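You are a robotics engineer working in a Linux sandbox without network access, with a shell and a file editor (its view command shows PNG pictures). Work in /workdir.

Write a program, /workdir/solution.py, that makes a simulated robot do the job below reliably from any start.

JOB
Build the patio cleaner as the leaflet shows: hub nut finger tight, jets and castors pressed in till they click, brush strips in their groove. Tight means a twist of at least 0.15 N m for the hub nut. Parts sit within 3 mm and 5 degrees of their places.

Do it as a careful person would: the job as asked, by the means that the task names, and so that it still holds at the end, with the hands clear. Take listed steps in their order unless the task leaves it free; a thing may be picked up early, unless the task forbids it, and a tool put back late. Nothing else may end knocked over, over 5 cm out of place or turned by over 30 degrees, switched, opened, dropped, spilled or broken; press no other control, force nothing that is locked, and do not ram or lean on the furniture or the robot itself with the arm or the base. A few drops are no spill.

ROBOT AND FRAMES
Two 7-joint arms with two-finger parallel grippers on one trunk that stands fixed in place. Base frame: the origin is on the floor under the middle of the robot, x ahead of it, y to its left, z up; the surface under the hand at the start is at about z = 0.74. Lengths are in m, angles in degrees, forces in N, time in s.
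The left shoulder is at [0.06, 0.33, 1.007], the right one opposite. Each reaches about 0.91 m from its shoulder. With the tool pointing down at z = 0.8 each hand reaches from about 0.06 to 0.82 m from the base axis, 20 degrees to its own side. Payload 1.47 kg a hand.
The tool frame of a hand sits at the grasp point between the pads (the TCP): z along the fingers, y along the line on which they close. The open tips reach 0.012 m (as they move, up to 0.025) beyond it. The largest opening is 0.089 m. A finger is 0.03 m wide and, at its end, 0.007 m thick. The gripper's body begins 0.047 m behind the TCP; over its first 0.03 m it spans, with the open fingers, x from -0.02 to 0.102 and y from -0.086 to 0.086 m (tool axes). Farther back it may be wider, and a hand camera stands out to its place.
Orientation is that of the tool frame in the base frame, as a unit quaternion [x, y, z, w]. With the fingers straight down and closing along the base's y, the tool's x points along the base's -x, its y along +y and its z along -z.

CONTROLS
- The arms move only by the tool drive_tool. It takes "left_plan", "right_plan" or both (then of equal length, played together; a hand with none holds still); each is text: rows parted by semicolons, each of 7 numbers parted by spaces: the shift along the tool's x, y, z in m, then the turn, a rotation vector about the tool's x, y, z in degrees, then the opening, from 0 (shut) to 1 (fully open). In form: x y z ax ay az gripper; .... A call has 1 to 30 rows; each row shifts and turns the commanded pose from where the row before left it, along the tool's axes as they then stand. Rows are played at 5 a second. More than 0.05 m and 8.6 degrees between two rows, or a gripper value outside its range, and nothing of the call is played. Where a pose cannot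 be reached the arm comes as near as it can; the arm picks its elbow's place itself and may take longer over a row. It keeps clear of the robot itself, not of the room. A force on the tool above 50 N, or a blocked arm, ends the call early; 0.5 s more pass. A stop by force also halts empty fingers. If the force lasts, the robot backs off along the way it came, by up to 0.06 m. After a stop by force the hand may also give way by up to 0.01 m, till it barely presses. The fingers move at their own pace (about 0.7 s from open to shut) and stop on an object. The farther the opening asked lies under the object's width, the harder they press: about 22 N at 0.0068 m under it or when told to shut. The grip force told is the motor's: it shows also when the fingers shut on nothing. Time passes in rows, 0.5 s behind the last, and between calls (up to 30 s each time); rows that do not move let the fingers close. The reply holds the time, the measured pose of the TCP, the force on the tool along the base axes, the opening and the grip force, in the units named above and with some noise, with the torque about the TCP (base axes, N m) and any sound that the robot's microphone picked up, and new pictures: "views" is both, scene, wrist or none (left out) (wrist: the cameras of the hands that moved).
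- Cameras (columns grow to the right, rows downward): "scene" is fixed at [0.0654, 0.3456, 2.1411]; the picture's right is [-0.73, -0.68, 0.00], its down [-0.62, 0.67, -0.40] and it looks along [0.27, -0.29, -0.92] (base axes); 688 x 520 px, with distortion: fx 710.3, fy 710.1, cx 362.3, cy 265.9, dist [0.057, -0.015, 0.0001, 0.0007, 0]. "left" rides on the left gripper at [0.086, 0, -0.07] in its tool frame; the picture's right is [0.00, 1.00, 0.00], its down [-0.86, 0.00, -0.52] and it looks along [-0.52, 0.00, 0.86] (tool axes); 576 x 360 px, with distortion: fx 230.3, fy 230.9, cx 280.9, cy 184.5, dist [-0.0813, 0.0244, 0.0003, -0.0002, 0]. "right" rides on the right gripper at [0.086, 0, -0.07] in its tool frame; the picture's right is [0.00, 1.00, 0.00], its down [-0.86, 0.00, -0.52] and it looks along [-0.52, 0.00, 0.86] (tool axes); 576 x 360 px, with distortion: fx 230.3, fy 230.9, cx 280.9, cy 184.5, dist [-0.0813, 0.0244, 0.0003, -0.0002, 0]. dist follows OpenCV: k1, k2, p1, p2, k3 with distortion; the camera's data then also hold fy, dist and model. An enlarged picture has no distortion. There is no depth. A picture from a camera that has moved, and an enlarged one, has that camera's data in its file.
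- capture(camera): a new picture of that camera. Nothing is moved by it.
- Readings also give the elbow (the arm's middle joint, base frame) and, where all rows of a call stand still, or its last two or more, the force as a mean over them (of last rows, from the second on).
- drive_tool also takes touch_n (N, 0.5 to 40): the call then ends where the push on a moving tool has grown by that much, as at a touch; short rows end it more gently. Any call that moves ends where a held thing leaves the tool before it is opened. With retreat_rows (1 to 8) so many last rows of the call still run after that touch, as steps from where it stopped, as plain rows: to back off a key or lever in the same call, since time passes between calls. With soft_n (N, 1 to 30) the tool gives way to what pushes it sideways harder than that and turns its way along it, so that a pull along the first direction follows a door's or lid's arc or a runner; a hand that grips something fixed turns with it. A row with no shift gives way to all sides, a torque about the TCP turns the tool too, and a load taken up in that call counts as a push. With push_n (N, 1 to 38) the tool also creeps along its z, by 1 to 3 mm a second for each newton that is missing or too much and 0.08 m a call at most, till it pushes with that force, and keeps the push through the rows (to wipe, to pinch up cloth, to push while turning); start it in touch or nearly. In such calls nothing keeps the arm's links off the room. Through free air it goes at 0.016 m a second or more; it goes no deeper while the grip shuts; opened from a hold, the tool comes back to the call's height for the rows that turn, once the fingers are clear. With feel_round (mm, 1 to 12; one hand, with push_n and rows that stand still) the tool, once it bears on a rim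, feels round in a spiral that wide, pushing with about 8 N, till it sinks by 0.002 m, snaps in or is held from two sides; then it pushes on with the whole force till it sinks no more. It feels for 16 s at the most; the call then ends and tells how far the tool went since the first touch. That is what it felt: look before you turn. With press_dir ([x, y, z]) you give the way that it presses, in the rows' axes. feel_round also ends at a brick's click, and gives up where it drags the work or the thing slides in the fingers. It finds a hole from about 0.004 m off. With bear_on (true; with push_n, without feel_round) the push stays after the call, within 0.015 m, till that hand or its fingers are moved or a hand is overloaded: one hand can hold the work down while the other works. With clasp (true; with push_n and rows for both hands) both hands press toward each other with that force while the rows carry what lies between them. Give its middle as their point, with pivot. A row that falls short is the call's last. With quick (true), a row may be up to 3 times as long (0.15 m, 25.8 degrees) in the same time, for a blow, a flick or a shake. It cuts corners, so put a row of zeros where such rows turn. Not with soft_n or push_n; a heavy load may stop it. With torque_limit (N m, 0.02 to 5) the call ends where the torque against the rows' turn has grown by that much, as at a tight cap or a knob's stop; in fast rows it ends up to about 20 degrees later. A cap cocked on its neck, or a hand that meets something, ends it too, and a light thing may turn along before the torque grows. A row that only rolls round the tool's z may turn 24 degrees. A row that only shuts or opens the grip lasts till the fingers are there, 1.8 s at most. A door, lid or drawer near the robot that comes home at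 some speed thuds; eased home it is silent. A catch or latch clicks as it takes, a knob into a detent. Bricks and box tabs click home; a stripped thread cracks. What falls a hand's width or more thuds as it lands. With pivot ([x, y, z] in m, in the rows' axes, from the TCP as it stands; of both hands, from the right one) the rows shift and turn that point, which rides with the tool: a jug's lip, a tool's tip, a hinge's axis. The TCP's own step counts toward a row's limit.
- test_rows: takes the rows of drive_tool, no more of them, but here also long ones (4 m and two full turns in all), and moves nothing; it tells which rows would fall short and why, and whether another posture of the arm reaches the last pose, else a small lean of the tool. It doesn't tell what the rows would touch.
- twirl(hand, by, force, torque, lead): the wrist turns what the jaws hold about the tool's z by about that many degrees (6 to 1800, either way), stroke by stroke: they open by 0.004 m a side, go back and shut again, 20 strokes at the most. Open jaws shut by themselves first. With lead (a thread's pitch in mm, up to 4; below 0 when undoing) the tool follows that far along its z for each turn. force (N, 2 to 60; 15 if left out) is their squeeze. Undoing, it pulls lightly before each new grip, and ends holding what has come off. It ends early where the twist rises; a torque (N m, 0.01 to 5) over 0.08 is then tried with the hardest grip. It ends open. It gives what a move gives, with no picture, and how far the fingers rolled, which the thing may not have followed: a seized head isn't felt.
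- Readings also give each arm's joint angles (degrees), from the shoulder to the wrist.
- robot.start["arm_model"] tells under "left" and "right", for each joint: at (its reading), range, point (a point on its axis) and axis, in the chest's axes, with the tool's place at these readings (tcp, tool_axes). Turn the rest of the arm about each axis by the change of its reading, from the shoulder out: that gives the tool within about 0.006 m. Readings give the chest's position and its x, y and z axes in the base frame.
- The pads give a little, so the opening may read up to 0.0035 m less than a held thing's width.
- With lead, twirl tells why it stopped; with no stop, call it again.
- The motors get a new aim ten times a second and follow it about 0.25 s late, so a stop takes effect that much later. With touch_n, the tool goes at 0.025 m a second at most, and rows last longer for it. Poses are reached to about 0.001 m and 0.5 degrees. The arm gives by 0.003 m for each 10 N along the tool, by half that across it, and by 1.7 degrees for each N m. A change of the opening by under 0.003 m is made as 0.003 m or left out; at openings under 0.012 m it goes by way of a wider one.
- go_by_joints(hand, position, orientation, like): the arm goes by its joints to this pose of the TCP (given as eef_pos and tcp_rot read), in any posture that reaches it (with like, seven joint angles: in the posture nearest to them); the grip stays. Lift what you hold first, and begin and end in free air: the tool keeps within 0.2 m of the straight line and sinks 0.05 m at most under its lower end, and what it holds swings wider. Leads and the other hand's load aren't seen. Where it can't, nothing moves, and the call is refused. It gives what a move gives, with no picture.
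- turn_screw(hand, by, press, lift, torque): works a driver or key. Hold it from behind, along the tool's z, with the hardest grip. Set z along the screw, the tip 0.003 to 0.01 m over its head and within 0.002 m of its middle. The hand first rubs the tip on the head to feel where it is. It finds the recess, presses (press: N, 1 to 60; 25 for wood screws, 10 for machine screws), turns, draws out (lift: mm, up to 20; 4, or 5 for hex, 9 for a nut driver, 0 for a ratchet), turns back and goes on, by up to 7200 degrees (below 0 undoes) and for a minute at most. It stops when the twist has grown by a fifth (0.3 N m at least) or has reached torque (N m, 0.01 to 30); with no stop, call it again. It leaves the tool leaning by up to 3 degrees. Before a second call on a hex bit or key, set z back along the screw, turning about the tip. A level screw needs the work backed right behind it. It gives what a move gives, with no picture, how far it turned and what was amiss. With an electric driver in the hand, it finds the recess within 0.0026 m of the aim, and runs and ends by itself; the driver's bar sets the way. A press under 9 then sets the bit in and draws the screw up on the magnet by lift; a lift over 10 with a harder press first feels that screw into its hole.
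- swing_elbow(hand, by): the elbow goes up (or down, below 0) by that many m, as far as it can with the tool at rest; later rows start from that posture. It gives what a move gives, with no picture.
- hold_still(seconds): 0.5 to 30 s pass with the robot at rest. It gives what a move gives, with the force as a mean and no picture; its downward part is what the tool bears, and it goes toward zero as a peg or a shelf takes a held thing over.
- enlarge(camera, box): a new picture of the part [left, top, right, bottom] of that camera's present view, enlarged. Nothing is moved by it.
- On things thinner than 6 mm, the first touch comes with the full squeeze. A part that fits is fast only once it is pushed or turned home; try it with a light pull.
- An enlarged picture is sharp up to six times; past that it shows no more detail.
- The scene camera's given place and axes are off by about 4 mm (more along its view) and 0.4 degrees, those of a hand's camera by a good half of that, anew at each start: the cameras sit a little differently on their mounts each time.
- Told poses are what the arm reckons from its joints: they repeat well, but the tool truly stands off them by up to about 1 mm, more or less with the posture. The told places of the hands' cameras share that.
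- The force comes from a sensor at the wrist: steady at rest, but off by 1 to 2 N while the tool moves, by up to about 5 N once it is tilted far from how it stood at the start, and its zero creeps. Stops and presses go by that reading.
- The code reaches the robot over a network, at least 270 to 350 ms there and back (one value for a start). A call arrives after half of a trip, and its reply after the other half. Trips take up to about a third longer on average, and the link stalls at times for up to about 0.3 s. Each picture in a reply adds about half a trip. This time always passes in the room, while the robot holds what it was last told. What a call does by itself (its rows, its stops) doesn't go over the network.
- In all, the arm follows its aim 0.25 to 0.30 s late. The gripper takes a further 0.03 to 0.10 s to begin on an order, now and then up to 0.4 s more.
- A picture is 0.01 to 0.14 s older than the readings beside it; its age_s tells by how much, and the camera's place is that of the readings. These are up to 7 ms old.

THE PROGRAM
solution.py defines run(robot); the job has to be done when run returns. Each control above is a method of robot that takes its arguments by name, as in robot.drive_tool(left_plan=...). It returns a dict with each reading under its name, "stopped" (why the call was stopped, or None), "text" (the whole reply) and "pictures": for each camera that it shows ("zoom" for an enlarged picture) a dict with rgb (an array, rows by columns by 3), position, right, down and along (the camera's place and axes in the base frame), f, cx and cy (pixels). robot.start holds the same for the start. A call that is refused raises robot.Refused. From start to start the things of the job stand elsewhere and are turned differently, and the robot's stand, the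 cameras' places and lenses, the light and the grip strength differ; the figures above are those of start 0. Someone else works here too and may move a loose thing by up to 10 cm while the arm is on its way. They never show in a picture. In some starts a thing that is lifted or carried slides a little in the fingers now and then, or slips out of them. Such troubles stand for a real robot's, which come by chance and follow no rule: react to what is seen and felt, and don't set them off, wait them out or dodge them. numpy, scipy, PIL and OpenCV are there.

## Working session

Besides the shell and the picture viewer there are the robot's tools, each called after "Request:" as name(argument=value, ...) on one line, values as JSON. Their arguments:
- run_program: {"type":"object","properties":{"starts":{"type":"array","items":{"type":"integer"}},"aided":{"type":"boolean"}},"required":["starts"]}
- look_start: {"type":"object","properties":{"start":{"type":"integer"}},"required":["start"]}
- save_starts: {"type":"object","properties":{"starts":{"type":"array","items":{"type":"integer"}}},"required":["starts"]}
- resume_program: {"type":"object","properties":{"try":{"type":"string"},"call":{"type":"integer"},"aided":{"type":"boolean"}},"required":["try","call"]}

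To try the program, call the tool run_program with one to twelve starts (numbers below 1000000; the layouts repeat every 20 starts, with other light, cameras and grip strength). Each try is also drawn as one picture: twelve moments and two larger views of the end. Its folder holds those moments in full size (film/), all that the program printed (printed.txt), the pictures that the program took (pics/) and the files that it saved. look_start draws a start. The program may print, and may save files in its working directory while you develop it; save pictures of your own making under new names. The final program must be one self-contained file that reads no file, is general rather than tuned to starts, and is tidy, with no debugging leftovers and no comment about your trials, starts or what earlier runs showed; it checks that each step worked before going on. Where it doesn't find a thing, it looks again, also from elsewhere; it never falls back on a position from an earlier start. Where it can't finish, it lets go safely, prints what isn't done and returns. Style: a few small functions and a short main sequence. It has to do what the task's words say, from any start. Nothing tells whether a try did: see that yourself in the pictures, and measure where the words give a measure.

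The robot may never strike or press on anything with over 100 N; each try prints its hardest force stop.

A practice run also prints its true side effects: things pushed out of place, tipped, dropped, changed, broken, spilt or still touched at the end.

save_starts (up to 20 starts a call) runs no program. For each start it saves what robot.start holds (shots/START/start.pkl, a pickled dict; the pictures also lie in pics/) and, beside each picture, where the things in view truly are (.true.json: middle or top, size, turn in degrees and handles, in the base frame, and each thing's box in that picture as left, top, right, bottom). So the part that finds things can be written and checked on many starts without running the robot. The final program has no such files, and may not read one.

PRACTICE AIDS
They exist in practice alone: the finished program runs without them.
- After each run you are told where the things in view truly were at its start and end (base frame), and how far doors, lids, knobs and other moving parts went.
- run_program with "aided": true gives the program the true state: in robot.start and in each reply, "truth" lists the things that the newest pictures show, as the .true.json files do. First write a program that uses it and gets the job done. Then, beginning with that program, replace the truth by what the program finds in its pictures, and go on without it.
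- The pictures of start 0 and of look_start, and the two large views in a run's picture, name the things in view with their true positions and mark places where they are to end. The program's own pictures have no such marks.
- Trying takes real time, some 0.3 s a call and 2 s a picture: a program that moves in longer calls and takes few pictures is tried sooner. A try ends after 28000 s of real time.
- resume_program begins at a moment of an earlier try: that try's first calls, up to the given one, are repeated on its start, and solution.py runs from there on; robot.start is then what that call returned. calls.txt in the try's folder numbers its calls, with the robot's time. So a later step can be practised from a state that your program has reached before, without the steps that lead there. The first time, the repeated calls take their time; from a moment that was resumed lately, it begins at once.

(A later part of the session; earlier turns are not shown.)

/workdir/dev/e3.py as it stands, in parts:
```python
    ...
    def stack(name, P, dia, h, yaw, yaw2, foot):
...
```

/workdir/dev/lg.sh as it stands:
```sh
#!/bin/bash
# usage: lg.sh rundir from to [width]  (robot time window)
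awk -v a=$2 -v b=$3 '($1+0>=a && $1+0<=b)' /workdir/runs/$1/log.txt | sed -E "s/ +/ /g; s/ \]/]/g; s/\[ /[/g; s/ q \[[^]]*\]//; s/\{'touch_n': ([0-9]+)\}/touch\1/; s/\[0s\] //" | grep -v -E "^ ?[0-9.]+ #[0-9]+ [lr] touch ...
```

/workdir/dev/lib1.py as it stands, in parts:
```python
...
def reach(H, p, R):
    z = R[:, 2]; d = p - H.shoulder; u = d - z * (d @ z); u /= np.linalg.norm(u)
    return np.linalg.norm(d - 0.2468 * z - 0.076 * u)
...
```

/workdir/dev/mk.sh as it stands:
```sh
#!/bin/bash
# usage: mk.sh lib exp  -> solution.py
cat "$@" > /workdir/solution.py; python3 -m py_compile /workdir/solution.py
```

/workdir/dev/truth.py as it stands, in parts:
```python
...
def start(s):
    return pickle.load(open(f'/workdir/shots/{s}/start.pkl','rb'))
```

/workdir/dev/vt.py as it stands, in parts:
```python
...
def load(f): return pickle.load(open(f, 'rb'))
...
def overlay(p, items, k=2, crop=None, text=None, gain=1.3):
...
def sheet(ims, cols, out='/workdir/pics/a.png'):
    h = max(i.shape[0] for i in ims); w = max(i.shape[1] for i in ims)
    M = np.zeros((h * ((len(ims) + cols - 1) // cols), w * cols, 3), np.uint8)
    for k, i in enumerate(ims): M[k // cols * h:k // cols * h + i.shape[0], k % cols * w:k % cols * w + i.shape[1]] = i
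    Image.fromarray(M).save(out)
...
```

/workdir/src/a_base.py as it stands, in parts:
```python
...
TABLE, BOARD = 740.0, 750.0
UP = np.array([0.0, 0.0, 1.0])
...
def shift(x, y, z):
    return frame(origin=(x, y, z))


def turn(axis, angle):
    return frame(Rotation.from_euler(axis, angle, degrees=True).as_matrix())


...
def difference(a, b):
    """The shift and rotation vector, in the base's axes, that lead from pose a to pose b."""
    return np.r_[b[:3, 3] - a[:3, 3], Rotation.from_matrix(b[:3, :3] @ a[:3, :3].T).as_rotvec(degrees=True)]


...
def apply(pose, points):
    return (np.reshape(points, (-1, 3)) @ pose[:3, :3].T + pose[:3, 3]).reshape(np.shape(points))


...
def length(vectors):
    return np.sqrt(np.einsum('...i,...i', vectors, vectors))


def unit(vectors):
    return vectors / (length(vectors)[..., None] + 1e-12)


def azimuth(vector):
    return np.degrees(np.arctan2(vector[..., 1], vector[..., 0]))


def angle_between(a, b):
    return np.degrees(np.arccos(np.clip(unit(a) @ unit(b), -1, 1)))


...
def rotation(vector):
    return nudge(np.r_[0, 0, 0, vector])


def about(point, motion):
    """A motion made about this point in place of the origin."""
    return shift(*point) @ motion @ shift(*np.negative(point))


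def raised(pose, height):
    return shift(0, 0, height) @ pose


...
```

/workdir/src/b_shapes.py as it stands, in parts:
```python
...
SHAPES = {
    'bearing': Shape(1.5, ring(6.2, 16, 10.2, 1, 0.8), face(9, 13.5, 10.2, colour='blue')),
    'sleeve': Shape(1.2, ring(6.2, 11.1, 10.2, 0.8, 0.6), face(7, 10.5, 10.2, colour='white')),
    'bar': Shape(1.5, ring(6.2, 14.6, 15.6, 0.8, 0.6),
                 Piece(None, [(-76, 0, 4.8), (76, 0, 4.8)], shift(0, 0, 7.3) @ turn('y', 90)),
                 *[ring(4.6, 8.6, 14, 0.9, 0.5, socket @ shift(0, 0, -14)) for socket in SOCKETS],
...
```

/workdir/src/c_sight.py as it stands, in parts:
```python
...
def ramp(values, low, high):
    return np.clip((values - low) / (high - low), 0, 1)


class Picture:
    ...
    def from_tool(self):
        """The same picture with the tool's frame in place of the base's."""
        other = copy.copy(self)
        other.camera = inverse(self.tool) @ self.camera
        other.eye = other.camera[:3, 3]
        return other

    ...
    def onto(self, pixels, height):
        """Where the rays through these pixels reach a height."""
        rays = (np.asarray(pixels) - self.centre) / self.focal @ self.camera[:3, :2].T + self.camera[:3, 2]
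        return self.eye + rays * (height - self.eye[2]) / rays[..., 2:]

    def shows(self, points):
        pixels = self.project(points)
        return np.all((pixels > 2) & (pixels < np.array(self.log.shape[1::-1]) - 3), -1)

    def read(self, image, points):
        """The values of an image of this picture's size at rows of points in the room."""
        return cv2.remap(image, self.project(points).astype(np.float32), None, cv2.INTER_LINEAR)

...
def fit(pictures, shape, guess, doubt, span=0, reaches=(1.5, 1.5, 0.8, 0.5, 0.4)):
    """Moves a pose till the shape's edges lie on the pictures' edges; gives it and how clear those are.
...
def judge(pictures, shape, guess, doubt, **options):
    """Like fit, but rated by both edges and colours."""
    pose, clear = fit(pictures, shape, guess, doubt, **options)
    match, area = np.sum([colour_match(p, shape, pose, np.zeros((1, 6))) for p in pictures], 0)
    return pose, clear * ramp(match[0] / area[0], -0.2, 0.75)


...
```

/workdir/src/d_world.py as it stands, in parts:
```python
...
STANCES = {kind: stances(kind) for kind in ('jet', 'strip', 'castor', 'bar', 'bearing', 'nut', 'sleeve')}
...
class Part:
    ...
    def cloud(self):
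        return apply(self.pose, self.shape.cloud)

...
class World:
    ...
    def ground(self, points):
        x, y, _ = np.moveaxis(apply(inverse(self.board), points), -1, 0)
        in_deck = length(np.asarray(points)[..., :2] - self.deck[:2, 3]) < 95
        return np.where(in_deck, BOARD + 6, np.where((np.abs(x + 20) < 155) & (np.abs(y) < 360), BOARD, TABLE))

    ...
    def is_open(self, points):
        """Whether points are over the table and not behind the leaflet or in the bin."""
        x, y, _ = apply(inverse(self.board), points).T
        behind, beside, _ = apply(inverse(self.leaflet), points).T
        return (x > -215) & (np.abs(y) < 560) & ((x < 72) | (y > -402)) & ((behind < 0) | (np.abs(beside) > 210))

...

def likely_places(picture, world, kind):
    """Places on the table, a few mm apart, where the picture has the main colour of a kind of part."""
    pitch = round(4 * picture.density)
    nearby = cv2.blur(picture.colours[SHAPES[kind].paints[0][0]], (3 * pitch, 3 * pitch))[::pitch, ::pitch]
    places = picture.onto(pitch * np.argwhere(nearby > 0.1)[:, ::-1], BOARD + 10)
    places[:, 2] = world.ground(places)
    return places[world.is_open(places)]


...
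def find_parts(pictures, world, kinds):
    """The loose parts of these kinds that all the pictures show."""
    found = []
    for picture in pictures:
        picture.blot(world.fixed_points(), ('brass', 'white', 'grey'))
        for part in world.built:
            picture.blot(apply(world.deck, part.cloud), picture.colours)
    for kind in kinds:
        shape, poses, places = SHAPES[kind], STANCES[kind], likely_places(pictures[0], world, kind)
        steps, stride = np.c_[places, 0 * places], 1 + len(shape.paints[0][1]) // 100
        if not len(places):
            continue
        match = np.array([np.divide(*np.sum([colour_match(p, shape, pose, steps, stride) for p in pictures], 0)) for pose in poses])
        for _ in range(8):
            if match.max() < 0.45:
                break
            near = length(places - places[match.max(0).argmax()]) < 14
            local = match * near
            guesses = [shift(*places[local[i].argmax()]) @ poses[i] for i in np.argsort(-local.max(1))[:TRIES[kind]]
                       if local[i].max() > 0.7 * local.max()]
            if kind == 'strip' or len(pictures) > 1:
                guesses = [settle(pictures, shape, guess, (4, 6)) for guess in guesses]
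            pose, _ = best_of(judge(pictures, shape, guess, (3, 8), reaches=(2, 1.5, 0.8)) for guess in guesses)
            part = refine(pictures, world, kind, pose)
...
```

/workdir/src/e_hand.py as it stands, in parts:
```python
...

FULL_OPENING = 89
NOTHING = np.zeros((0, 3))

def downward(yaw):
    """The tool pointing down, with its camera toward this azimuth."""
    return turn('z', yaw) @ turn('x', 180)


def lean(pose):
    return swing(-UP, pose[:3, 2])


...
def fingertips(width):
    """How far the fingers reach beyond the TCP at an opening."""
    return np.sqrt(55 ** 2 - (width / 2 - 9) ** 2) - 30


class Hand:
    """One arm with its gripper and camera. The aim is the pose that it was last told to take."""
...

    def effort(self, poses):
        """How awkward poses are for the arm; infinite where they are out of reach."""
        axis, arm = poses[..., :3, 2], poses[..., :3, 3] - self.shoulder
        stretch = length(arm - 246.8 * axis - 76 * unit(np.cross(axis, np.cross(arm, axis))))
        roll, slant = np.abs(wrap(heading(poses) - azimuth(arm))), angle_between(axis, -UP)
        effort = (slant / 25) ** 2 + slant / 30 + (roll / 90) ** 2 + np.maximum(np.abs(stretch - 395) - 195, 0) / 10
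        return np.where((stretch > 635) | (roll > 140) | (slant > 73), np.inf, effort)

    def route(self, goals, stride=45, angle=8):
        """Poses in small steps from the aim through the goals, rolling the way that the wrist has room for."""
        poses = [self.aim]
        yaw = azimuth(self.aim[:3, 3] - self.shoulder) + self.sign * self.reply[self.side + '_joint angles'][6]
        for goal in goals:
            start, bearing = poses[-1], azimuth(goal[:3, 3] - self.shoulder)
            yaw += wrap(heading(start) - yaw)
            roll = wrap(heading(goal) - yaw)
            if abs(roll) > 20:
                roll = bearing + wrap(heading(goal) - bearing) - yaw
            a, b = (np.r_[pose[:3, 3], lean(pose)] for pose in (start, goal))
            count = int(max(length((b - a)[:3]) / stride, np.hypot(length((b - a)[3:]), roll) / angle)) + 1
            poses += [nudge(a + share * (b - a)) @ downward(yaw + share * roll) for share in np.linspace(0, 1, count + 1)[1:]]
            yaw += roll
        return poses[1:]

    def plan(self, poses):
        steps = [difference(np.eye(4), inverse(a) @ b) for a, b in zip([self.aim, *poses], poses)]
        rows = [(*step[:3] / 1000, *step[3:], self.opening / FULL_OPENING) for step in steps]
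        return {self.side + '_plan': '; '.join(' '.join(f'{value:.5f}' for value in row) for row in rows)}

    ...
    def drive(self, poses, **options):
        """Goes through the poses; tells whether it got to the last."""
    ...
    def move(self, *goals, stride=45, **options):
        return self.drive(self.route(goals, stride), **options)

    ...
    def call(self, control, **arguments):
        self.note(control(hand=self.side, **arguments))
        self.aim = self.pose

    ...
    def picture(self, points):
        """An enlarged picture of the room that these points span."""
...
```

View /workdir/pics/a.png

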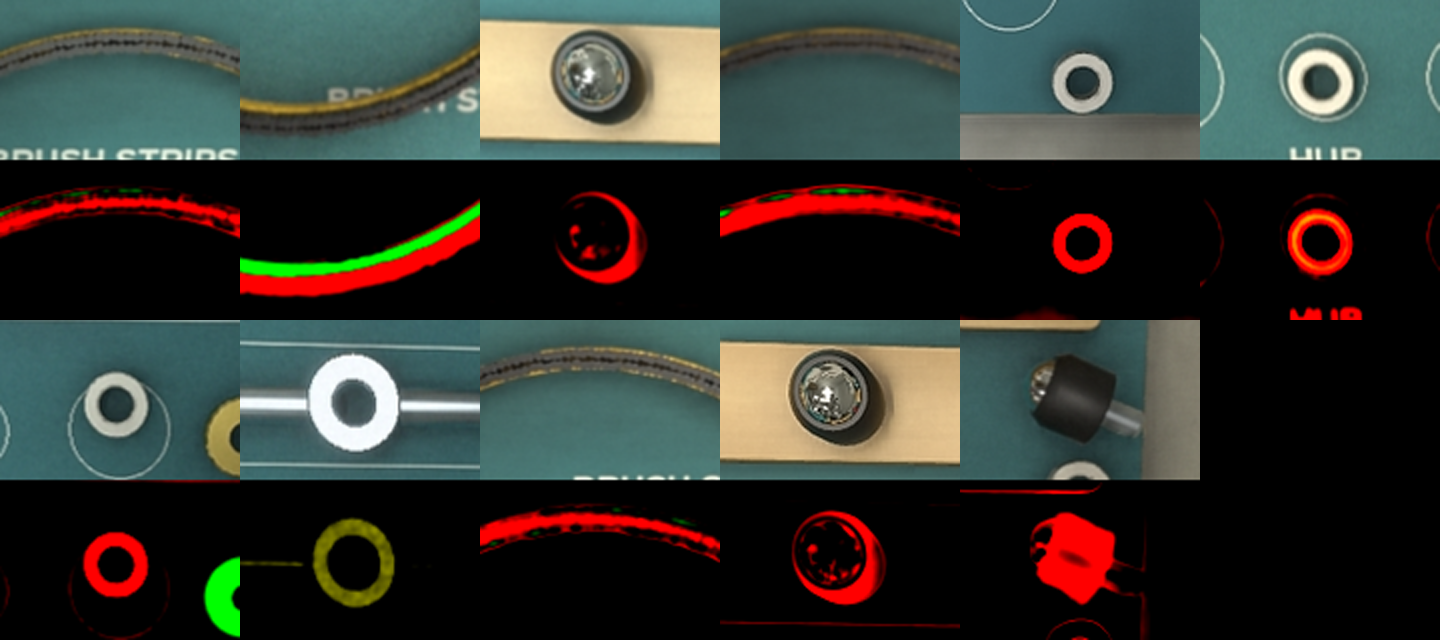

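```bash
cd /workdir && cp -r src src_v1 && python3 - <<'E'
import re
p='src/d_world.py'; s=open(p).read()
s=s.replace('''def likely_places(picture, world, kind):
    """Places on the table, a few mm apart, where the picture has the main colour of a kind of part."""
    pitch = round(4 * picture.density)
    nearby = cv2.blur(picture.colours[SHAPES[kind].paints[0][0]], (3 * pitch, 3 * pitch))[::pitch, ::pitch]
    places = picture.onto(pitch * np.argwhere(nearby > 0.1)[:, ::-1], BOARD + 10)
    places[:, 2] = world.ground(places)
    return places[world.is_open(places)]
''','''def likely_places(picture, world, kind):
    """Places on the table, a few mm apart, that have the main colour of a kind, and how common it is round each."""
    pitch = round(4 * picture.density)
    nearby, common = (cv2.blur(picture.colours[SHAPES[kind].paints[0][0]], (size * pitch,) * 2)[::pitch, ::pitch] for size in (3, 13))
    places = picture.onto(pitch * np.argwhere(nearby > 0.1)[:, ::-1], BOARD + 10)
    places[:, 2] = world.ground(places)
    return places[world.is_open(places)], common[nearby > 0.1][world.is_open(places)]
''')
s=s.replace('''        shape, poses, places = SHAPES[kind], STANCES[kind], likely_places(pictures[0], world, kind)
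''','''        shape, poses, (places, common) = SHAPES[kind], STANCES[kind], likely_places(pictures[0], world, kind)
''')
s=s.replace('''        for _ in range(8):
            if match.max() < 0.45:
''','''        match -= common
        for _ in range(8):
            if match.max() < 0.22:
''')
open(p,'w').write(s)
p='src/c_sight.py'; s=open(p).read()
s=s.replace('''    """Like fit, but rated by both edges and colours."""''','''    """Like fit, but rated by edges, by colours and by how much of the shape is in the pictures."""''')
s=s.replace('''    return pose, clear * ramp(match[0] / area[0], -0.2, 0.75)''','''    shown = np.mean([picture.shows(apply(pose, shape.cloud[::9])) for picture in pictures])
    return pose, clear * ramp(match[0] / area[0], -0.2, 0.75) * np.sqrt(shown)''')
open(p,'w').write(s)
E
export OMP_NUM_THREADS=1 OPENBLAS_NUM_THREADS=1; time python3 dev/bench.py '009*,010*' all
```

```text
009_start13 [35s] weak castor[ 613 -321] 0.32 tilt 101/90; false nut[449 171] 0.27 z13; false nut[507 177] 0.26 z13; false bar[ 379 -101] 0.30 z14; false bar[382 -96] 0.33 z14; false sleeve[ 441 -249] 0.28 z16
010_start1 [34s] weak castor[ 523 -217] 0.38 tilt 178/0; false castor[232  19] 0.34 z14; false bar[ 424 -227] 0.27 z14; false nut[ 380 -156] 0.26 z14; false castor[ 232 -387] 0.31 z15; false sleeve[ 392 -248] 0.28 z16
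010_start10 [32s] false castor[817 293] 0.28 z8; false castor[793 292] 0.26 z8; false nut[454 168] 0.30 z13; false sleeve[ 478 -234] 0.28 z16
010_start15 [38s] weak castor[ 482 -434] 0.35 tilt 180/90; false nut[400  64] 0.27 z13; false nut[408  79] 0.25 z13
010_start16 [32s] false nut[504 218] 0.29 z13; false sleeve[ 495 -216] 0.26 z16
010_start2 [31s] weak castor[ 604 -224] 0.41 tilt 90/90; weak castor[ 450 -403] 0.42 tilt 88/90; false castor[ 575 -209] 0.26 z13; false sleeve[ 399 -235] 0.37 z16
010_start3 [38s] weak castor[ 570 -252] 0.38 tilt 90/102; false nut[552 171] 0.27 z13; false nut[ 520 -157] 0.26 z14; false sleeve[ 542 -250] 0.29 z16
010_start5 [34s] weak strip[723 221] 0.41 tilt 9/17; weak castor[ 636 -211] 0.39 tilt 90/90; false strip[742 242] 0.29 z8; false strip[781 243] 0.26 z8; false bar[ 561 -284] 0.26 z14; false nut[ 528 -208] 0.25 z14
010_start8 [38s] weak castor[ 604 -354] 0.41 tilt 90/90; weak castor[ 563 -500] 0.32 tilt 90/90; false strip[665 204] 0.31 z8; false strip[652 199] 0.30 z8; false castor[620 214] 0.33 z8; false nut[452  73] 0.28 z13; false bar[ 507 -283] 0.26 z14; false nut[ 419 -259] 0.29 z14
real	3m1.656s
user	5m11.141s
sys	0m1.225s
```

```bash
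cd /workdir && python3 - <<'E'
p='src/e_hand.py'; s=open(p).read()
a=s.index('    def effort(self, poses):'); b=s.index('    def route(')
s=s[:a]+'''    def posture(self, poses):
        """The joint angles that reach poses with the elbow upright, and the wrist's place from the shoulder."""
        axis = poses[..., :3, 2]
        wrist = flange = poses[..., :3, 3] - self.shoulder - TOOL_LENGTH * axis
        for _ in range(5):
            span, bearing = np.clip(length(wrist), 60, UPPER_ARM + FOREARM - 1), np.radians(azimuth(wrist))
            upper, lower = (np.arccos(unit(wrist)[..., 2]) + sign * (np.arccos((a * a + span ** 2 - b * b) / (2 * a * span)) + bend)
                            for sign, a, b, bend in ((-1, UPPER_ARM, FOREARM, 0.177), (1, FOREARM, UPPER_ARM, 0.223)))
            forearm = np.stack([np.sin(lower) * np.cos(bearing), np.sin(lower) * np.sin(bearing), np.cos(lower)], -1)
            hinge = unit(np.cross(forearm, axis))
            wrist = flange + WRIST_OFFSET * np.cross(hinge, axis)
        rolls = [np.arctan2((np.cross(a, b) * about_this).sum(-1), (a * b).sum(-1))
                 for a, b, about_this in ((np.cross(UP, forearm), hinge, forearm), (hinge, -poses[..., :3, 1], axis))]
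        angles = bearing, upper, 0 * upper, lower - upper, rolls[0], np.arccos((forearm * axis).sum(-1)), rolls[1]
        return np.degrees(np.stack(angles, -1)) * np.resize([-self.sign, 1], 7), wrist

    def effort(self, poses):
        """How awkward poses are for the arm; infinite where they are out of its comfortable reach."""
        angles, wrist = self.posture(poses)
        twist, bend, roll = np.abs(np.moveaxis(angles, -1, 0)[4:])
        slant = angle_between(poses[..., :3, 2], -UP)
        margins = np.array([(635 - length(wrist)) / 50, (length(wrist[..., :2]) - 150) / 50,
                            (100 - twist) / 40, (bend - 12) / 10, (155 - roll) / 30, (73 - slant) / 5])
        effort = (slant / 25) ** 2 + slant / 30 + (roll / 90) ** 2 + 4 * (np.maximum(1 - margins, 0) ** 2).sum(0)
        return np.where(margins.min(0) > 0, effort, np.inf)

'''+s[b:]
s=s.replace('''FULL_OPENING = 89
''','''UPPER_ARM, FOREARM, WRIST_OFFSET, TOOL_LENGTH, FULL_OPENING = 297.7, 351.2, 76, 246.8, 89
''')
open(p,'w').write(s)
E
cat > dev/pl.py <<'E'
exec(open('/workdir/dev/vt.py').read())
for f in sorted(glob.glob('/workdir/src/[e-g]_*.py')): exec(compile(open(f).read(), f, 'exec'))
class R: start=load('/workdir/shots/15/start.pkl')
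L,H=Hand(R,'left'),Hand(R,'right')
def FK(h,q):
    s=-h.sign
    return shift(*h.shoulder)@turn('z',s*q[0])@turn('y',q[1])@turn('z',s*q[2])@shift(52.5,0,293)@turn('y',q[3])@shift(-77.5,0,342.5)@turn('z',s*q[4])@turn('y',q[5])@shift(-76,0,246.8)@turn('z',s*q[6]+180)
E
cat > /tmp/k.py <<'E'
exec(open('/workdir/dev/pl.py').read())
for h in (L,H):
    q=R.start[h.side+'_joint angles']; print(difference(FK(h,q),h.pose),q,h.posture(h.pose)[0])
rng=np.random.default_rng(0); P=[]
for i in range(3000):
    a=rng.uniform(0,360); l=rng.uniform(0,70)
    P.append(shift(rng.uniform(250,750),rng.uniform(-500,200),rng.uniform(770,900))@rotation(apply(turn('z',a),(l,0,0)))@downward(rng.uniform(-180,180)))
P=np.array(P); t0=time.time(); e=H.effort(P); print(time.time()-t0,np.mean(e<np.inf)); Q=H.posture(P)[0]
err=np.array([length(difference(FK(H,q),p)) for q,p in zip(Q[e<np.inf],P[e<np.inf])]); print(np.percentile(err,[50,90,99,100]))
E
python3 /tmp/k.py
```

```text
[ 0.08  0.39  0.11 -0.04  0.03  0.06] [39.9, -12.1, -1.2, 108.7, -0.3, 83.4, -141.3] [  38.45  -12.12    0.    108.74   -0.     83.38 -141.55]
[ 0.29 -0.04  0.04 -0.01  0.01  0.07] [65.6, -35.0, -53.6, 123.6, -28.1, 80.4, -157.4] [ -2.45 -17.79  -0.   125.13  -0.25  72.77 177.4 ]
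0.004506111145019531 0.591
[  0.21   0.32   5.   149.36]
```

```bash
cd /workdir && python3 - <<'E'
p='src/e_hand.py'; s=open(p).read()
s=s.replace('''        wrist = flange = poses[..., :3, 3] - self.shoulder - TOOL_LENGTH * axis
        for _ in range(5):
''','''        forearm = flange = poses[..., :3, 3] - self.shoulder - TOOL_LENGTH * axis
        hinge = unit(np.cross(flange, axis))
        for _ in range(5):
            wrist = flange + WRIST_OFFSET * np.cross(hinge, axis)
''').replace('''            hinge = unit(np.cross(forearm, axis))
            wrist = flange + WRIST_OFFSET * np.cross(hinge, axis)
''','''            hinge = unit(np.cross(forearm, axis))
''').replace('forearm = flange = ','flange = ').replace('(100 - twist) / 40','(120 - twist) / 50')
open(p,'w').write(s)
E
python3 /tmp/k.py
cat > dev/e6.py <<'E'

def run(robot):
    np.set_printoptions(precision=0, suppress=True, linewidth=200)
    out = open('log.txt', 'w')
    left, right = Hand(robot, 'left'), Hand(robot, 'right')
    def joints(h, pose):
        q = h.posture(pose)[0]; t0 = h.reply['t']
        try:
            h.call(robot.go_by_joints, position=list(pose[:3, 3] / 1000), orientation=list(Rotation.from_matrix(pose[:3, :3]).as_quat()), like=list(q))
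        except robot.Refused as e:
            print('REFUSED', pose[:3, 3], q, e, file=out, flush=True); return
        print('joints %.1fs' % (h.reply['t'] - t0), 'dq', np.array(h.reply[h.side + '_joint angles']) - q, 'miss %.1f' % length(difference(pose, h.pose)), h.reply['stopped'], file=out, flush=True)
    joints(right, right.rest); joints(left, left.rest)
    print(right.reply['text'], file=out)
    rng = np.random.default_rng(int(abs(robot.start['left_eef_pos'][0]) * 1e4)); h = right; n = 0
    home = shift(400, -300, 900) @ downward(0)
    h.move(home)
    while n < 260:
        pose = shift(rng.uniform(250, 720), rng.uniform(-520, 220), rng.uniform(770, 860)) @ rotation(apply(turn('z', rng.uniform(0, 360)), (rng.uniform(0, 70), 0, 0))) @ downward(rng.uniform(-180, 180))
        e = h.effort(pose)
        if e > 14: continue
        n += 1; q, w = h.posture(pose)
        t = robot.test_rows(**h.plan(h.route([raised(pose, 60), pose], 100, 25)))['text']
        print('test', 'ok ' if 'fall short' not in t else 'BAD', '%.1f' % e, pose[:3, 3], 'lean %.0f' % length(lean(pose)), q, 'w', w, t[t.find('('):][:170] if 'fall short' in t else '', file=out, flush=True)
    n = 0
    while n < 25:
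        pose = shift(rng.uniform(270, 520), rng.uniform(-400, 200), 960) @ rotation(apply(turn('z', rng.uniform(0, 360)), (rng.uniform(20, 55), 0, 0))) @ downward(rng.uniform(-180, 180))
        if h.effort(pose) > 10: continue
        n += 1; ok = h.drive(h.route([pose], 45, 7) + [pose] * 2); q = h.posture(pose)[0]
        print('move', ok, q, 'dq', np.array(h.reply['right_joint angles']) - q, 'elbow', h.reply['right_elbow'][2], file=out, flush=True)
        if n % 3 == 0: joints(h, pose)
        if n % 5 == 0: joints(h, h.rest)
    joints(h, h.rest)
E
dev/mk.sh src/[a-e]_*.py dev/e6.py
```

```text
[ 0.08  0.39  0.11 -0.04  0.03  0.06] [39.9, -12.1, -1.2, 108.7, -0.3, 83.4, -141.3] [  38.45  -12.12    0.    108.74   -0.     83.38 -141.55]
[ 0.29 -0.04  0.04 -0.01  0.01  0.07] [65.6, -35.0, -53.6, 123.6, -28.1, 80.4, -157.4] [ -2.45 -17.79  -0.   125.13  -0.25  72.77 177.4 ]
0.004717350006103516 0.6083333333333333
[  0.24   0.97  18.08 126.28]
```

Request:
run_program(starts=[3])

```text
start 3: the program ran to its end; ended at 259 s after 306 calls; force stops 0; side effects: none; picture: runs/011_start3/film.png
truly, at the start (base frame, m): ball bearing middle [0.423, -0.171, 0.755], turned -124.0 degrees; nylon sleeve middle [0.447, -0.084, 0.755], turned -97.0 degrees; spray bar middle [0.527, -0.25, 0.758], turned -90.0 degrees; brush strip middle [0.461, 0.261, 0.766], turned 77.0 degrees; brush strip middle [0.545, 0.24, 0.766], turned -90.0 degrees; brush strip middle [0.621, 0.265, 0.766], turned 93.0 degrees; brush strip middle [0.695, 0.269, 0.766], turned -99.0 degrees; hub nut middle [0.459, -0.356, 0.757], turned -10.0 degrees; water jet middle [0.597, -0.205, 0.764], turned -90.0 degrees; water jet middle [0.678, -0.358, 0.759], turned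 16.0 degrees; ball castor middle [0.722, -0.165, 0.763], turned 51.0 degrees; ball castor middle [0.632, -0.145, 0.764], turned 1.0 degrees; ball castor middle [0.57, -0.252, 0.765], turned 165.0 degrees; ball castor middle [0.595, -0.344, 0.764], turned 34.0 degrees; cleaner deck middle [0.595, 0.0, 0.779], turned -90.0 degrees; cleaner job board middle [0.575, 0.0, 0.754], turned -90.0 degrees
truly, at the end (base frame, m): ball bearing middle [0.423, -0.171, 0.755], turned -124.0 degrees; nylon sleeve middle [0.447, -0.084, 0.755], turned -97.0 degrees; spray bar middle [0.527, -0.25, 0.758], turned -90.0 degrees; brush strip middle [0.461, 0.261, 0.766], turned 77.0 degrees; brush strip middle [0.545, 0.24, 0.766], turned -90.0 degrees; brush strip middle [0.621, 0.265, 0.766], turned 93.0 degrees; brush strip middle [0.695, 0.269, 0.766], turned -99.0 degrees; hub nut middle [0.459, -0.356, 0.757], turned -10.0 degrees; water jet middle [0.597, -0.205, 0.764], turned -90.0 degrees; water jet middle [0.678, -0.358, 0.759], turned 16.0 degrees; ball castor middle [0.722, -0.165, 0.763], turned 51.0 degrees; ball castor middle [0.632, -0.145, 0.764], turned 1.0 degrees; ball castor middle [0.57, -0.252, 0.765], turned 165.0 degrees; ball castor middle [0.595, -0.344, 0.764], turned 34.0 degrees
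```

```bash
cd /workdir && f=runs/011_start3/log.txt; grep -c "test ok" $f; grep "test BAD" $f | sed -E 's/ +/ /g; s/\(1 is at the shoulder\)//; s/\. / /g; s/\.\]/]/g' | cut -c1-230 | head -30; grep -E "^(joints|move|REF)" $f | sed -E 's/ +/ /g; s/\. / /g; s/\.\]/]/g' | cut -c1-150
```

```text
255
test BAD 12.8 [ 258 -185 773] lean 64 [ 86 6 0 175 89 64 57] w [ 10 156 -58] (row 4: joint 4 at its end ; short by 0.027 m and 19.0 degrees; no clear posture reaches the last pose from here; it does with the tool turned by [-
test BAD 11.8 [304 192 797] lean 57 [ 83 56 0 72 -47 89 147] w [ 71 585 -29] (row 5: the arm would meet the other arm; short by 0.021 m and 3.0 degrees; no clear posture reaches the last pose from here)
test BAD 11.8 [257 -17 773] lean 66 [ 89 20 0 151 -92 66 -120] w [ 3 280 -66] (row 3: the arm would meet the robot's body; short by 0.011 m and 3.0 degrees; no clear posture reaches the last pose from here; it does with the tool t
test BAD 8.4 [278 206 835] lean 49 [ 81 28 0 112 -69 51 -137] w [ 69 459 24] (row 6: the arm would meet the robot's body; short by 0.042 m and 8.0 degrees; no clear posture reaches the last pose from here; it does with the tool tu
test BAD 7.0 [337 214 771] lean 41 [ 72 37 0 105 -68 40 -137] w [154 463 -24] (row 6: the arm would meet the other arm; short by 0.005 m and 1.0 degrees; another posture of the arm reaches the last pose)
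joints 3.7s dq [ 1 -0 -1 -0 -1 0 1] miss 0.3 None
joints 7.5s dq [ 1 0 -1 -0 -0 0 1] miss 0.6 None
move True [ 12 -13 -0 144 70 34 91] dq [-31 -2 29 -1 5 7 -2] elbow 1.302
move True [ 27 1 0 116 4 91 -80] dq [-29 0 29 -0 -0 0 1] elbow 1.2991
move True [ 40 9 0 113 39 80 -40] dq [-33 2 35 0 -5 -3 4] elbow 1.2877
joints 1.7s dq [-1 -0 1 0 -0 -0 0] miss 0.4 None
move True [ 55 34 0 70 -13 93 -42] dq [-1 0 2 -1 -1 1 0] elbow 1.219
move True [58 16 0 97 -7 95 84] dq [ 13 1 -14 0 3 -0 -3] elbow 1.2731
joints 3.3s dq [ 1 0 -1 -0 -0 0 -0] miss 0.9 None
move True [ 48 32 0 73 12 96 -29] dq [-31 9 48 -1 -24 0 16] elbow 1.204
joints 2.0s dq [-1 0 1 -0 -0 0 0] miss 0.7 None
move True [ 63 3 0 118 -35 69 15] dq [ 1 0 -1 -0 0 -0 -0] elbow 1.2969
move True [ 72 37 0 69 -26 103 -150] dq [-10 1 16 -1 -8 3 4] elbow 1.2049
move True [ 25 -30 -0 158 66 42 134] dq [ 54 -20 -58 6 -72 -23 -310] elbow 1.2141
joints 7.0s dq [ 0 0 0 -0 -0 0 0] miss 0.5 None
move True [ 24 35 0 72 -8 117 18] dq [-4 -0 5 0 -2 0 2] elbow 1.2169
joints 2.6s dq [ 1 0 -1 -0 -0 0 0] miss 0.4 None
move True [ 6 -32 -0 166 -61 17 -91] dq [ -7 -2 -10 -2 16 -4 -32] elbow 1.279
move True [ 71 6 0 115 -29 93 5] dq [-107 -34 98 2 19 -8 -19] elbow 1.2639
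joints 3.1s dq [-6 -0 6 0 -1 0 1] miss 0.5 None
move True [ 11 -7 -0 128 -28 76 58] dq [ 25 -0 -24 -0 -3 2 2] elbow 1.304
move True [ 54 -42 -0 156 -27 66 43] dq [ 6 0 -5 -0 -3 2 3] elbow 1.261
move True [ 57 35 0 70 -17 96 -8] dq [ 5 0 -8 -0 4 -0 -2] elbow 1.216
joints 1.2s dq [ 1 0 -2 -0 1 0 -0] miss 0.8 None
joints 3.1s dq [ 1 0 -1 -0 -0 0 0] miss 0.4 None
move True [ 38 -18 -0 150 73 20 55] dq [-61 -14 54 -2 15 25 -5] elbow 1.272
move True [ 25 -10 -0 130 -21 77 -94] dq [-46 -4 43 0 8 -3 -8] elbow 1.3
move True [ 39 14 0 113 52 32 -129] dq [-48 7 53 3 -27 -9 17] elbow 1.27
joints 2.1s dq [-2 -0 2 -0 -1 -0 1] miss 0.7 None
move True [ 18 16 0 100 28 89 35] dq [ 18 1 -20 -0 4 3 -4] elbow 1.2719
move True [ 54 0 0 127 -56 50 -136] dq [ 83 63 -96 2 96 -9 293] elbow 1.1421
joints 4.8s dq [ 1 -0 -1 0 -0 -0 0] miss 0.4 None
move True [ 41 -7 -0 130 35 61 -123] dq [-13 -0 12 -0 2 1 -1] elbow 1.3038
joints 1.4s dq [-3 0 3 -0 1 0 -0] miss 0.5 None
move True [42 25 0 96 53 74 37] dq [ 2 -0 -2 0 0 0 -0] elbow 1.251
move True [ 7 13 0 108 39 83 -120] dq [ 6 -0 -7 -0 1 1 -1] elbow 1.2809
move True [-11 -18 -0 136 -2 93 -75] dq [ 17 -1 -15 -0 -3 0 4] elbow 1.3
joints 1.4s dq [ 1 -0 -1 0 -0 -0 0] miss 0.7 None
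move True [-12 -21 -0 149 50 30 16] dq [-4 0 4 -0 1 1 -0] elbow 1.3
joints 2.1s dq [ 1 -0 -1 -0 -0 0 0] miss 0.3 None
joints 1.1s dq [ 1 0 -1 -0 -1 0 0] miss 0.4 None
```

```bash
cd /workdir && dev/lg.sh 010_start10 1499 1700 260 | grep -v "inspect\|choose" | cut -c1-250 | head -32; echo; for k in pick inspect measure_held look_at_seat; do echo $k; grep -h " $k " runs/009*/log.txt runs/010*/log.txt | grep -v NONE | grep -o "q0\.[0-9]*" | cut -c2- | sort -n | awk '{a[NR]=$1} END {print NR, a[1],a[2],a[3],a[4],a[5],a[int(NR*.05)],a[int(NR*.1)],a[int(NR*.5)]}'; done; grep -h "follow_deck.*False" runs/010*/log.txt | wc -l
```

```text
1501.8 pick z203 #669 ok w8.0 fit q0.59 d [-0.2 0.4 -0. 0.1 0.1 -0.1]
1505.9 measure_held z204 #671 [1s] strip [497 97 823] err [-0.7 -0.3 0.8] tilt 7/0 yaw -1.7/1.0 q0.44 slide [-2.9 -0. -1.1 -1.8 -6.6 -0.7]
1505.9 follow_deck z205 #672 True deck [494 -3 779] err [-0.2 -0.7 -0.1] tilt 0/0 yaw -2.1/-92.0
1505.9 line_up z205 #672 [1s] l [502 107 821] lean 7 cam+7 roll 24
1511.1 #674 l touch6 [501.3 107.5 828.4] w8.4 F [-1. 0.4 0.9] ['touched']
1515.4 #675 l {'push_n': 8, 'feel_round': 3} [497.8 107.9 823.4] w8.4 F [-1. 0.6 1.] ['the left tool went since the first touch: [-0.0034, 0.0008, -0.005]', 'stopped in row 5 (left hand): it sank and bears again, or is held from two sides; the comman
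1515.4 lower_in z205 #675 False off [-3.7 1. 2.3]
1518.5 measure_held z206 #678 [1s] strip [495 96 826] err [-4.5 -0.4 2.3] tilt 12/3 yaw 1.1/0.0 q0.47 slide [-6.6 0.4 -5.2 0.2 -11.7 -2.6]
1518.5 follow_deck z207 #679 True deck [494 -3 779] err [-0.3 -0.5 -0.3] tilt 0/0 yaw -2.2/-92.0
1522.5 measure_held z208 #681 [1s] strip [500 96 823] err [-3.3 0.1 2.5] tilt 0/9 yaw -3.0/-3.0 q0.43 slide [2.1 -0.1 -0.8 -0.2 -0.3 0.8]
1522.5 follow_deck z209 #682 True deck [494 -3 779] err [0. -0.5 -0.3] tilt 0/0 yaw -2.4/-92.0
1522.5 line_up z209 #682 [2s] l [501 107 817] lean 19 cam+19 roll 22
1527.3 #684 l touch6 [500.4 107.3 825.2] w8.4 F [-1.1 1. 0.2] ['touched']
1544.8 #685 l {'push_n': 8, 'feel_round': 3} [499.7 110.2 821.1] w8.0 F [-2.3 1.8 7.8] ['the left tool went since the first touch: [-0.0009, 0.0027, -0.0038]']
1544.8 lower_in z209 #685 False off [-1. 2.9 4.4]
1552.9 measure_held z210 #692 [1s] strip [504 96 818] err [2.4 -1.1 1.4] tilt 8/1 yaw -4.4/-3.0 q0.43 slide [4.3 -0.2 0.8 -0.4 -7.2 2.7]
1552.9 follow_deck z211 #693 True deck [498 -3 778] err [-0.6 -2.6 -1.5] tilt 0/0 yaw -2.7/-92.0
1552.9 line_up z211 #693 [1s] l [497 108 814] lean 26 cam+26 roll 24
1558.0 #695 l touch6 [497.2 108.7 821.8] w8.4 F [-0.8 2. -0.3] ['touched']
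1575.4 #696 l {'push_n': 8, 'feel_round': 3} [498.5 110.4 821.8] w8.4 F [-3. 1. 9.] ['the left tool went since the first touch: [0.0013, 0.0015, 0.0]']
1575.4 lower_in z211 #696 False off [1.4 2.7 7.5]
1594.0 follow_deck z215 #711 [2s] True deck [504 0 779] err [1.2 -0.7 0.1] tilt 0/0 yaw -0.4/-91.0
1594.0 look_at_seat z215 #711 [3s] strip [504 99 800] err [0.5 -0.1 -0.1] tilt 1/0 yaw -0.4/-1.0 q0.68 off [-0.5 -0.3 0.2] []
1594.0 install z215 #711 [8s] ======== strip True
1622.4 pick z218 #725 ok w8.0 fit q0.64 d [-0. -0. -0.2 0. 0.3 0.2]
1626.7 measure_held z219 #727 [1s] strip [503 -99 820] err [0.3 -0.1 -0.9] tilt 1/0 yaw -179.8/180.0 q0.53 slide [0.3 0.4 0.8 0.6 -0.4 -0.6]
1626.7 follow_deck z220 #728 True deck [503 0 778] err [0.1 -0.6 -0.7] tilt 0/0 yaw -0.2/-91.0
1626.7 line_up z220 #728 [1s] l [483 -108 822] lean 1 cam+1 roll 35
1632.1 #730 l touch6 [482.4 -107.5 827.] w8.0 F [-1.1 0.9 0.4] ['touched']
1650.0 #731 l {'push_n': 8, 'feel_round': 3} [483.5 -107.8 821.] w8.0 F [-1.2 4.5 9.4] ['the left tool went since the first touch: [0.0014, -0.0002, -0.0004]']
1650.0 lower_in z220 #731 True off [0.5 -0. -0.7]
1667.7 follow_deck z224 #745 [1s] False deck [503 0 778] err [-7.9 1.4 -0.7] tilt 0/0 yaw -0.2/-94.0

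pick
155 0.20 0.46 0.50 0.51 0.52 0.53 0.56 0.71
inspect
224 0.39 0.45 0.46 0.46 0.47 0.50 0.55 0.65
measure_held
164 0.38 0.38 0.38 0.39 0.39 0.39 0.43 0.72
look_at_seat
64 0.24 0.26 0.40 0.40 0.44 0.40 0.47 0.61
5
```

```bash
cd /workdir && cat > dev/hs.py <<'E'
exec(open('/workdir/dev/pl.py').read())
def held_cases(kind,pat='0[01][09]*'):
    for f in sorted(glob.glob(f'/workdir/runs/{pat}/held*.pkl')):
        st=load(f)
        if st['kind']!=kind: continue
        d=f.split('/')[-2]; k=int(f[-7:-4]); p=zp(d,k)
        if not p.truth: continue
        first=not os.path.exists(f[:-7]+'%03d.pkl'%(k-2)) and not os.path.exists(f[:-7]+'%03d.pkl'%(k-1))
        yield d,k,st,p,first
if __name__=='__main__':
    ims=[]
    for d,k,st,p,first in held_cases('strip'):
        if not first or st['width']>15: continue
        S=SHAPES['strip']; g=st['guess']; pt=[p.from_tool()]; pivot=np.array([0,0,fingertips(st['width'])-6])
        r=[fit(pt,S,about(pivot,turn('y',a))@g,(1,.3,1,.5,.5,.5)) for a in (-12,-8,-4,0,4,8,12)]
        print(d[-7:],k,'guess',vs('strip',p.tool@g,p),'| q',np.array([x[1] for x in r]),'| fit0',vs('strip',p.tool@r[3][0],p))
        if len(ims)<6 and k%2==0: ims.append(overlay(p,[(S,p.tool@r[3][0])],.9,text=f'{d[-4:]} {k}'))
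    sheet(ims,3)
E
python3 dev/hs.py
```

```text
start13 225 guess err [-1.2  0.1  0.2] tilt 0.3/1 yaw -96.9/-97 | q [0.36 0.39 0.43 0.46 0.37 0.35 0.32] | fit0 err [-1.  -0.1 -0. ] tilt 0.5/1 yaw -96.9/-97
start13 234 guess err [ 0.6 -0.8 -0.3] tilt 0.3/0 yaw -7.7/-7 | q [0.35 0.38 0.42 0.44 0.33 0.32 0.3 ] | fit0 err [ 0.4 -0.6 -0.9] tilt 0.5/0 yaw -7.6/-7
start13 243 guess err [ 0.3 -0.6 -0.3] tilt 0.1/0 yaw 83.0/83 | q [0.35 0.38 0.42 0.47 0.35 0.28 0.28] | fit0 err [-0.4 -0.7 -0.7] tilt 0.5/0 yaw 82.4/83
start13 252 guess err [ 1.2  0.2 -1.7] tilt 0.2/0 yaw 173.4/173 | q [0.33 0.33 0.39 0.45 0.36 0.28 0.28] | fit0 err [ 1.5 -0.5 -2.1] tilt 0.6/0 yaw 172.9/173
_start1 300 guess err [ 0.9 -1.4 -0.1] tilt 0.2/1 yaw -6.0/-6 | q [0.37 0.38 0.41 0.49 0.38 0.34 0.32] | fit0 err [ 1.4 -1.  -0.4] tilt 0.6/1 yaw -6.2/-6
_start1 309 guess err [ 0.4 -1.  -0.5] tilt 0.1/0 yaw -95.4/-95 | q [0.38 0.4  0.42 0.45 0.42 0.38 0.32] | fit0 err [ 0.6 -1.2 -0.7] tilt 0.3/0 yaw -95.3/-95
_start1 318 guess err [ 2.  -0.1 -0.4] tilt 0.2/0 yaw 84.5/85 | q [0.35 0.35 0.39 0.44 0.34 0.36 0.31] | fit0 err [ 1.4 -0.8 -0.4] tilt 0.5/0 yaw 84.5/85
_start1 327 guess err [1.7 0.5 0.2] tilt 0.2/0 yaw 174.4/174 | q [0.36 0.36 0.39 0.4  0.3  0.32 0.34] | fit0 err [1.5 0.1 0.6] tilt 0.4/0 yaw 173.8/174
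start10 186 guess err [ 1.2  0.4 -0.2] tilt 0.5/0 yaw 87.8/88 | q [0.4  0.4  0.43 0.46 0.37 0.36 0.29] | fit0 err [ 0.7  0.5 -0.3] tilt 0.4/0 yaw 87.7/88
start10 195 guess err [-0.3 -0.6 -0.9] tilt 0.3/0 yaw -92.0/-92 | q [0.38 0.4  0.44 0.47 0.36 0.36 0.33] | fit0 err [-0.  -0.7 -0.6] tilt 0.3/0 yaw -92.1/-92
start10 204 guess err [ 0.2 -0.9 -0.6] tilt 0.1/0 yaw -2.3/1 | q [0.4  0.4  0.35 0.34 0.34 0.34 0.32] | fit0 err [-0.8 -0.7 -1.3] tilt 0.2/0 yaw -1.9/1
start10 219 guess err [ 0.1  0.6 -0.3] tilt 0.3/0 yaw 179.6/180 | q [0.4  0.39 0.43 0.5  0.4  0.37 0.33] | fit0 err [ 0.3 -0.  -0.5] tilt 0.6/0 yaw 179.8/180
start15 160 guess err [-1.1 -0.6 -0.4] tilt 0.3/0 yaw -90.3/-90 | q [0.29 0.31 0.33 0.34 0.3  0.31 0.29] | fit0 err [-0.6 -0.2 -0.5] tilt 0.3/0 yaw -90.1/-90
start15 216 guess err [-0.8  0.1 -0. ] tilt 0.1/0 yaw -88.0/-88 | q [0.28 0.3  0.32 0.35 0.31 0.32 0.29] | fit0 err [-0.2  0.3  0.3] tilt 0.5/0 yaw -87.9/-88
_start2 303 guess err [-0.9 -0.4 -0.5] tilt 0.1/0 yaw -31.4/-32 | q [0.35 0.36 0.37 0.4  0.36 0.34 0.3 ] | fit0 err [-0.3 -0.4 -0.9] tilt 0.4/0 yaw -31.3/-32
_start2 312 guess err [-0.6  0.9 -1.1] tilt 0.2/0 yaw -121.3/-122 | q [0.36 0.38 0.4  0.41 0.36 0.36 0.31] | fit0 err [-0.6  0.4 -1.3] tilt 0.3/0 yaw -121.2/-122
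_start2 329 guess err [ 0.6 -0.1 -0.5] tilt 0.1/0 yaw 60.5/61 | q [0.36 0.39 0.4  0.46 0.35 0.34 0.31] | fit0 err [ 0.   0.4 -0.6] tilt 0.6/0 yaw 60.7/61
_start2 338 guess err [-0.3  1.  -0. ] tilt 0.2/1 yaw 150.3/150 | q [0.37 0.4  0.43 0.47 0.38 0.37 0.33] | fit0 err [-0.   0.7  0.1] tilt 0.1/1 yaw 150.4/150
```

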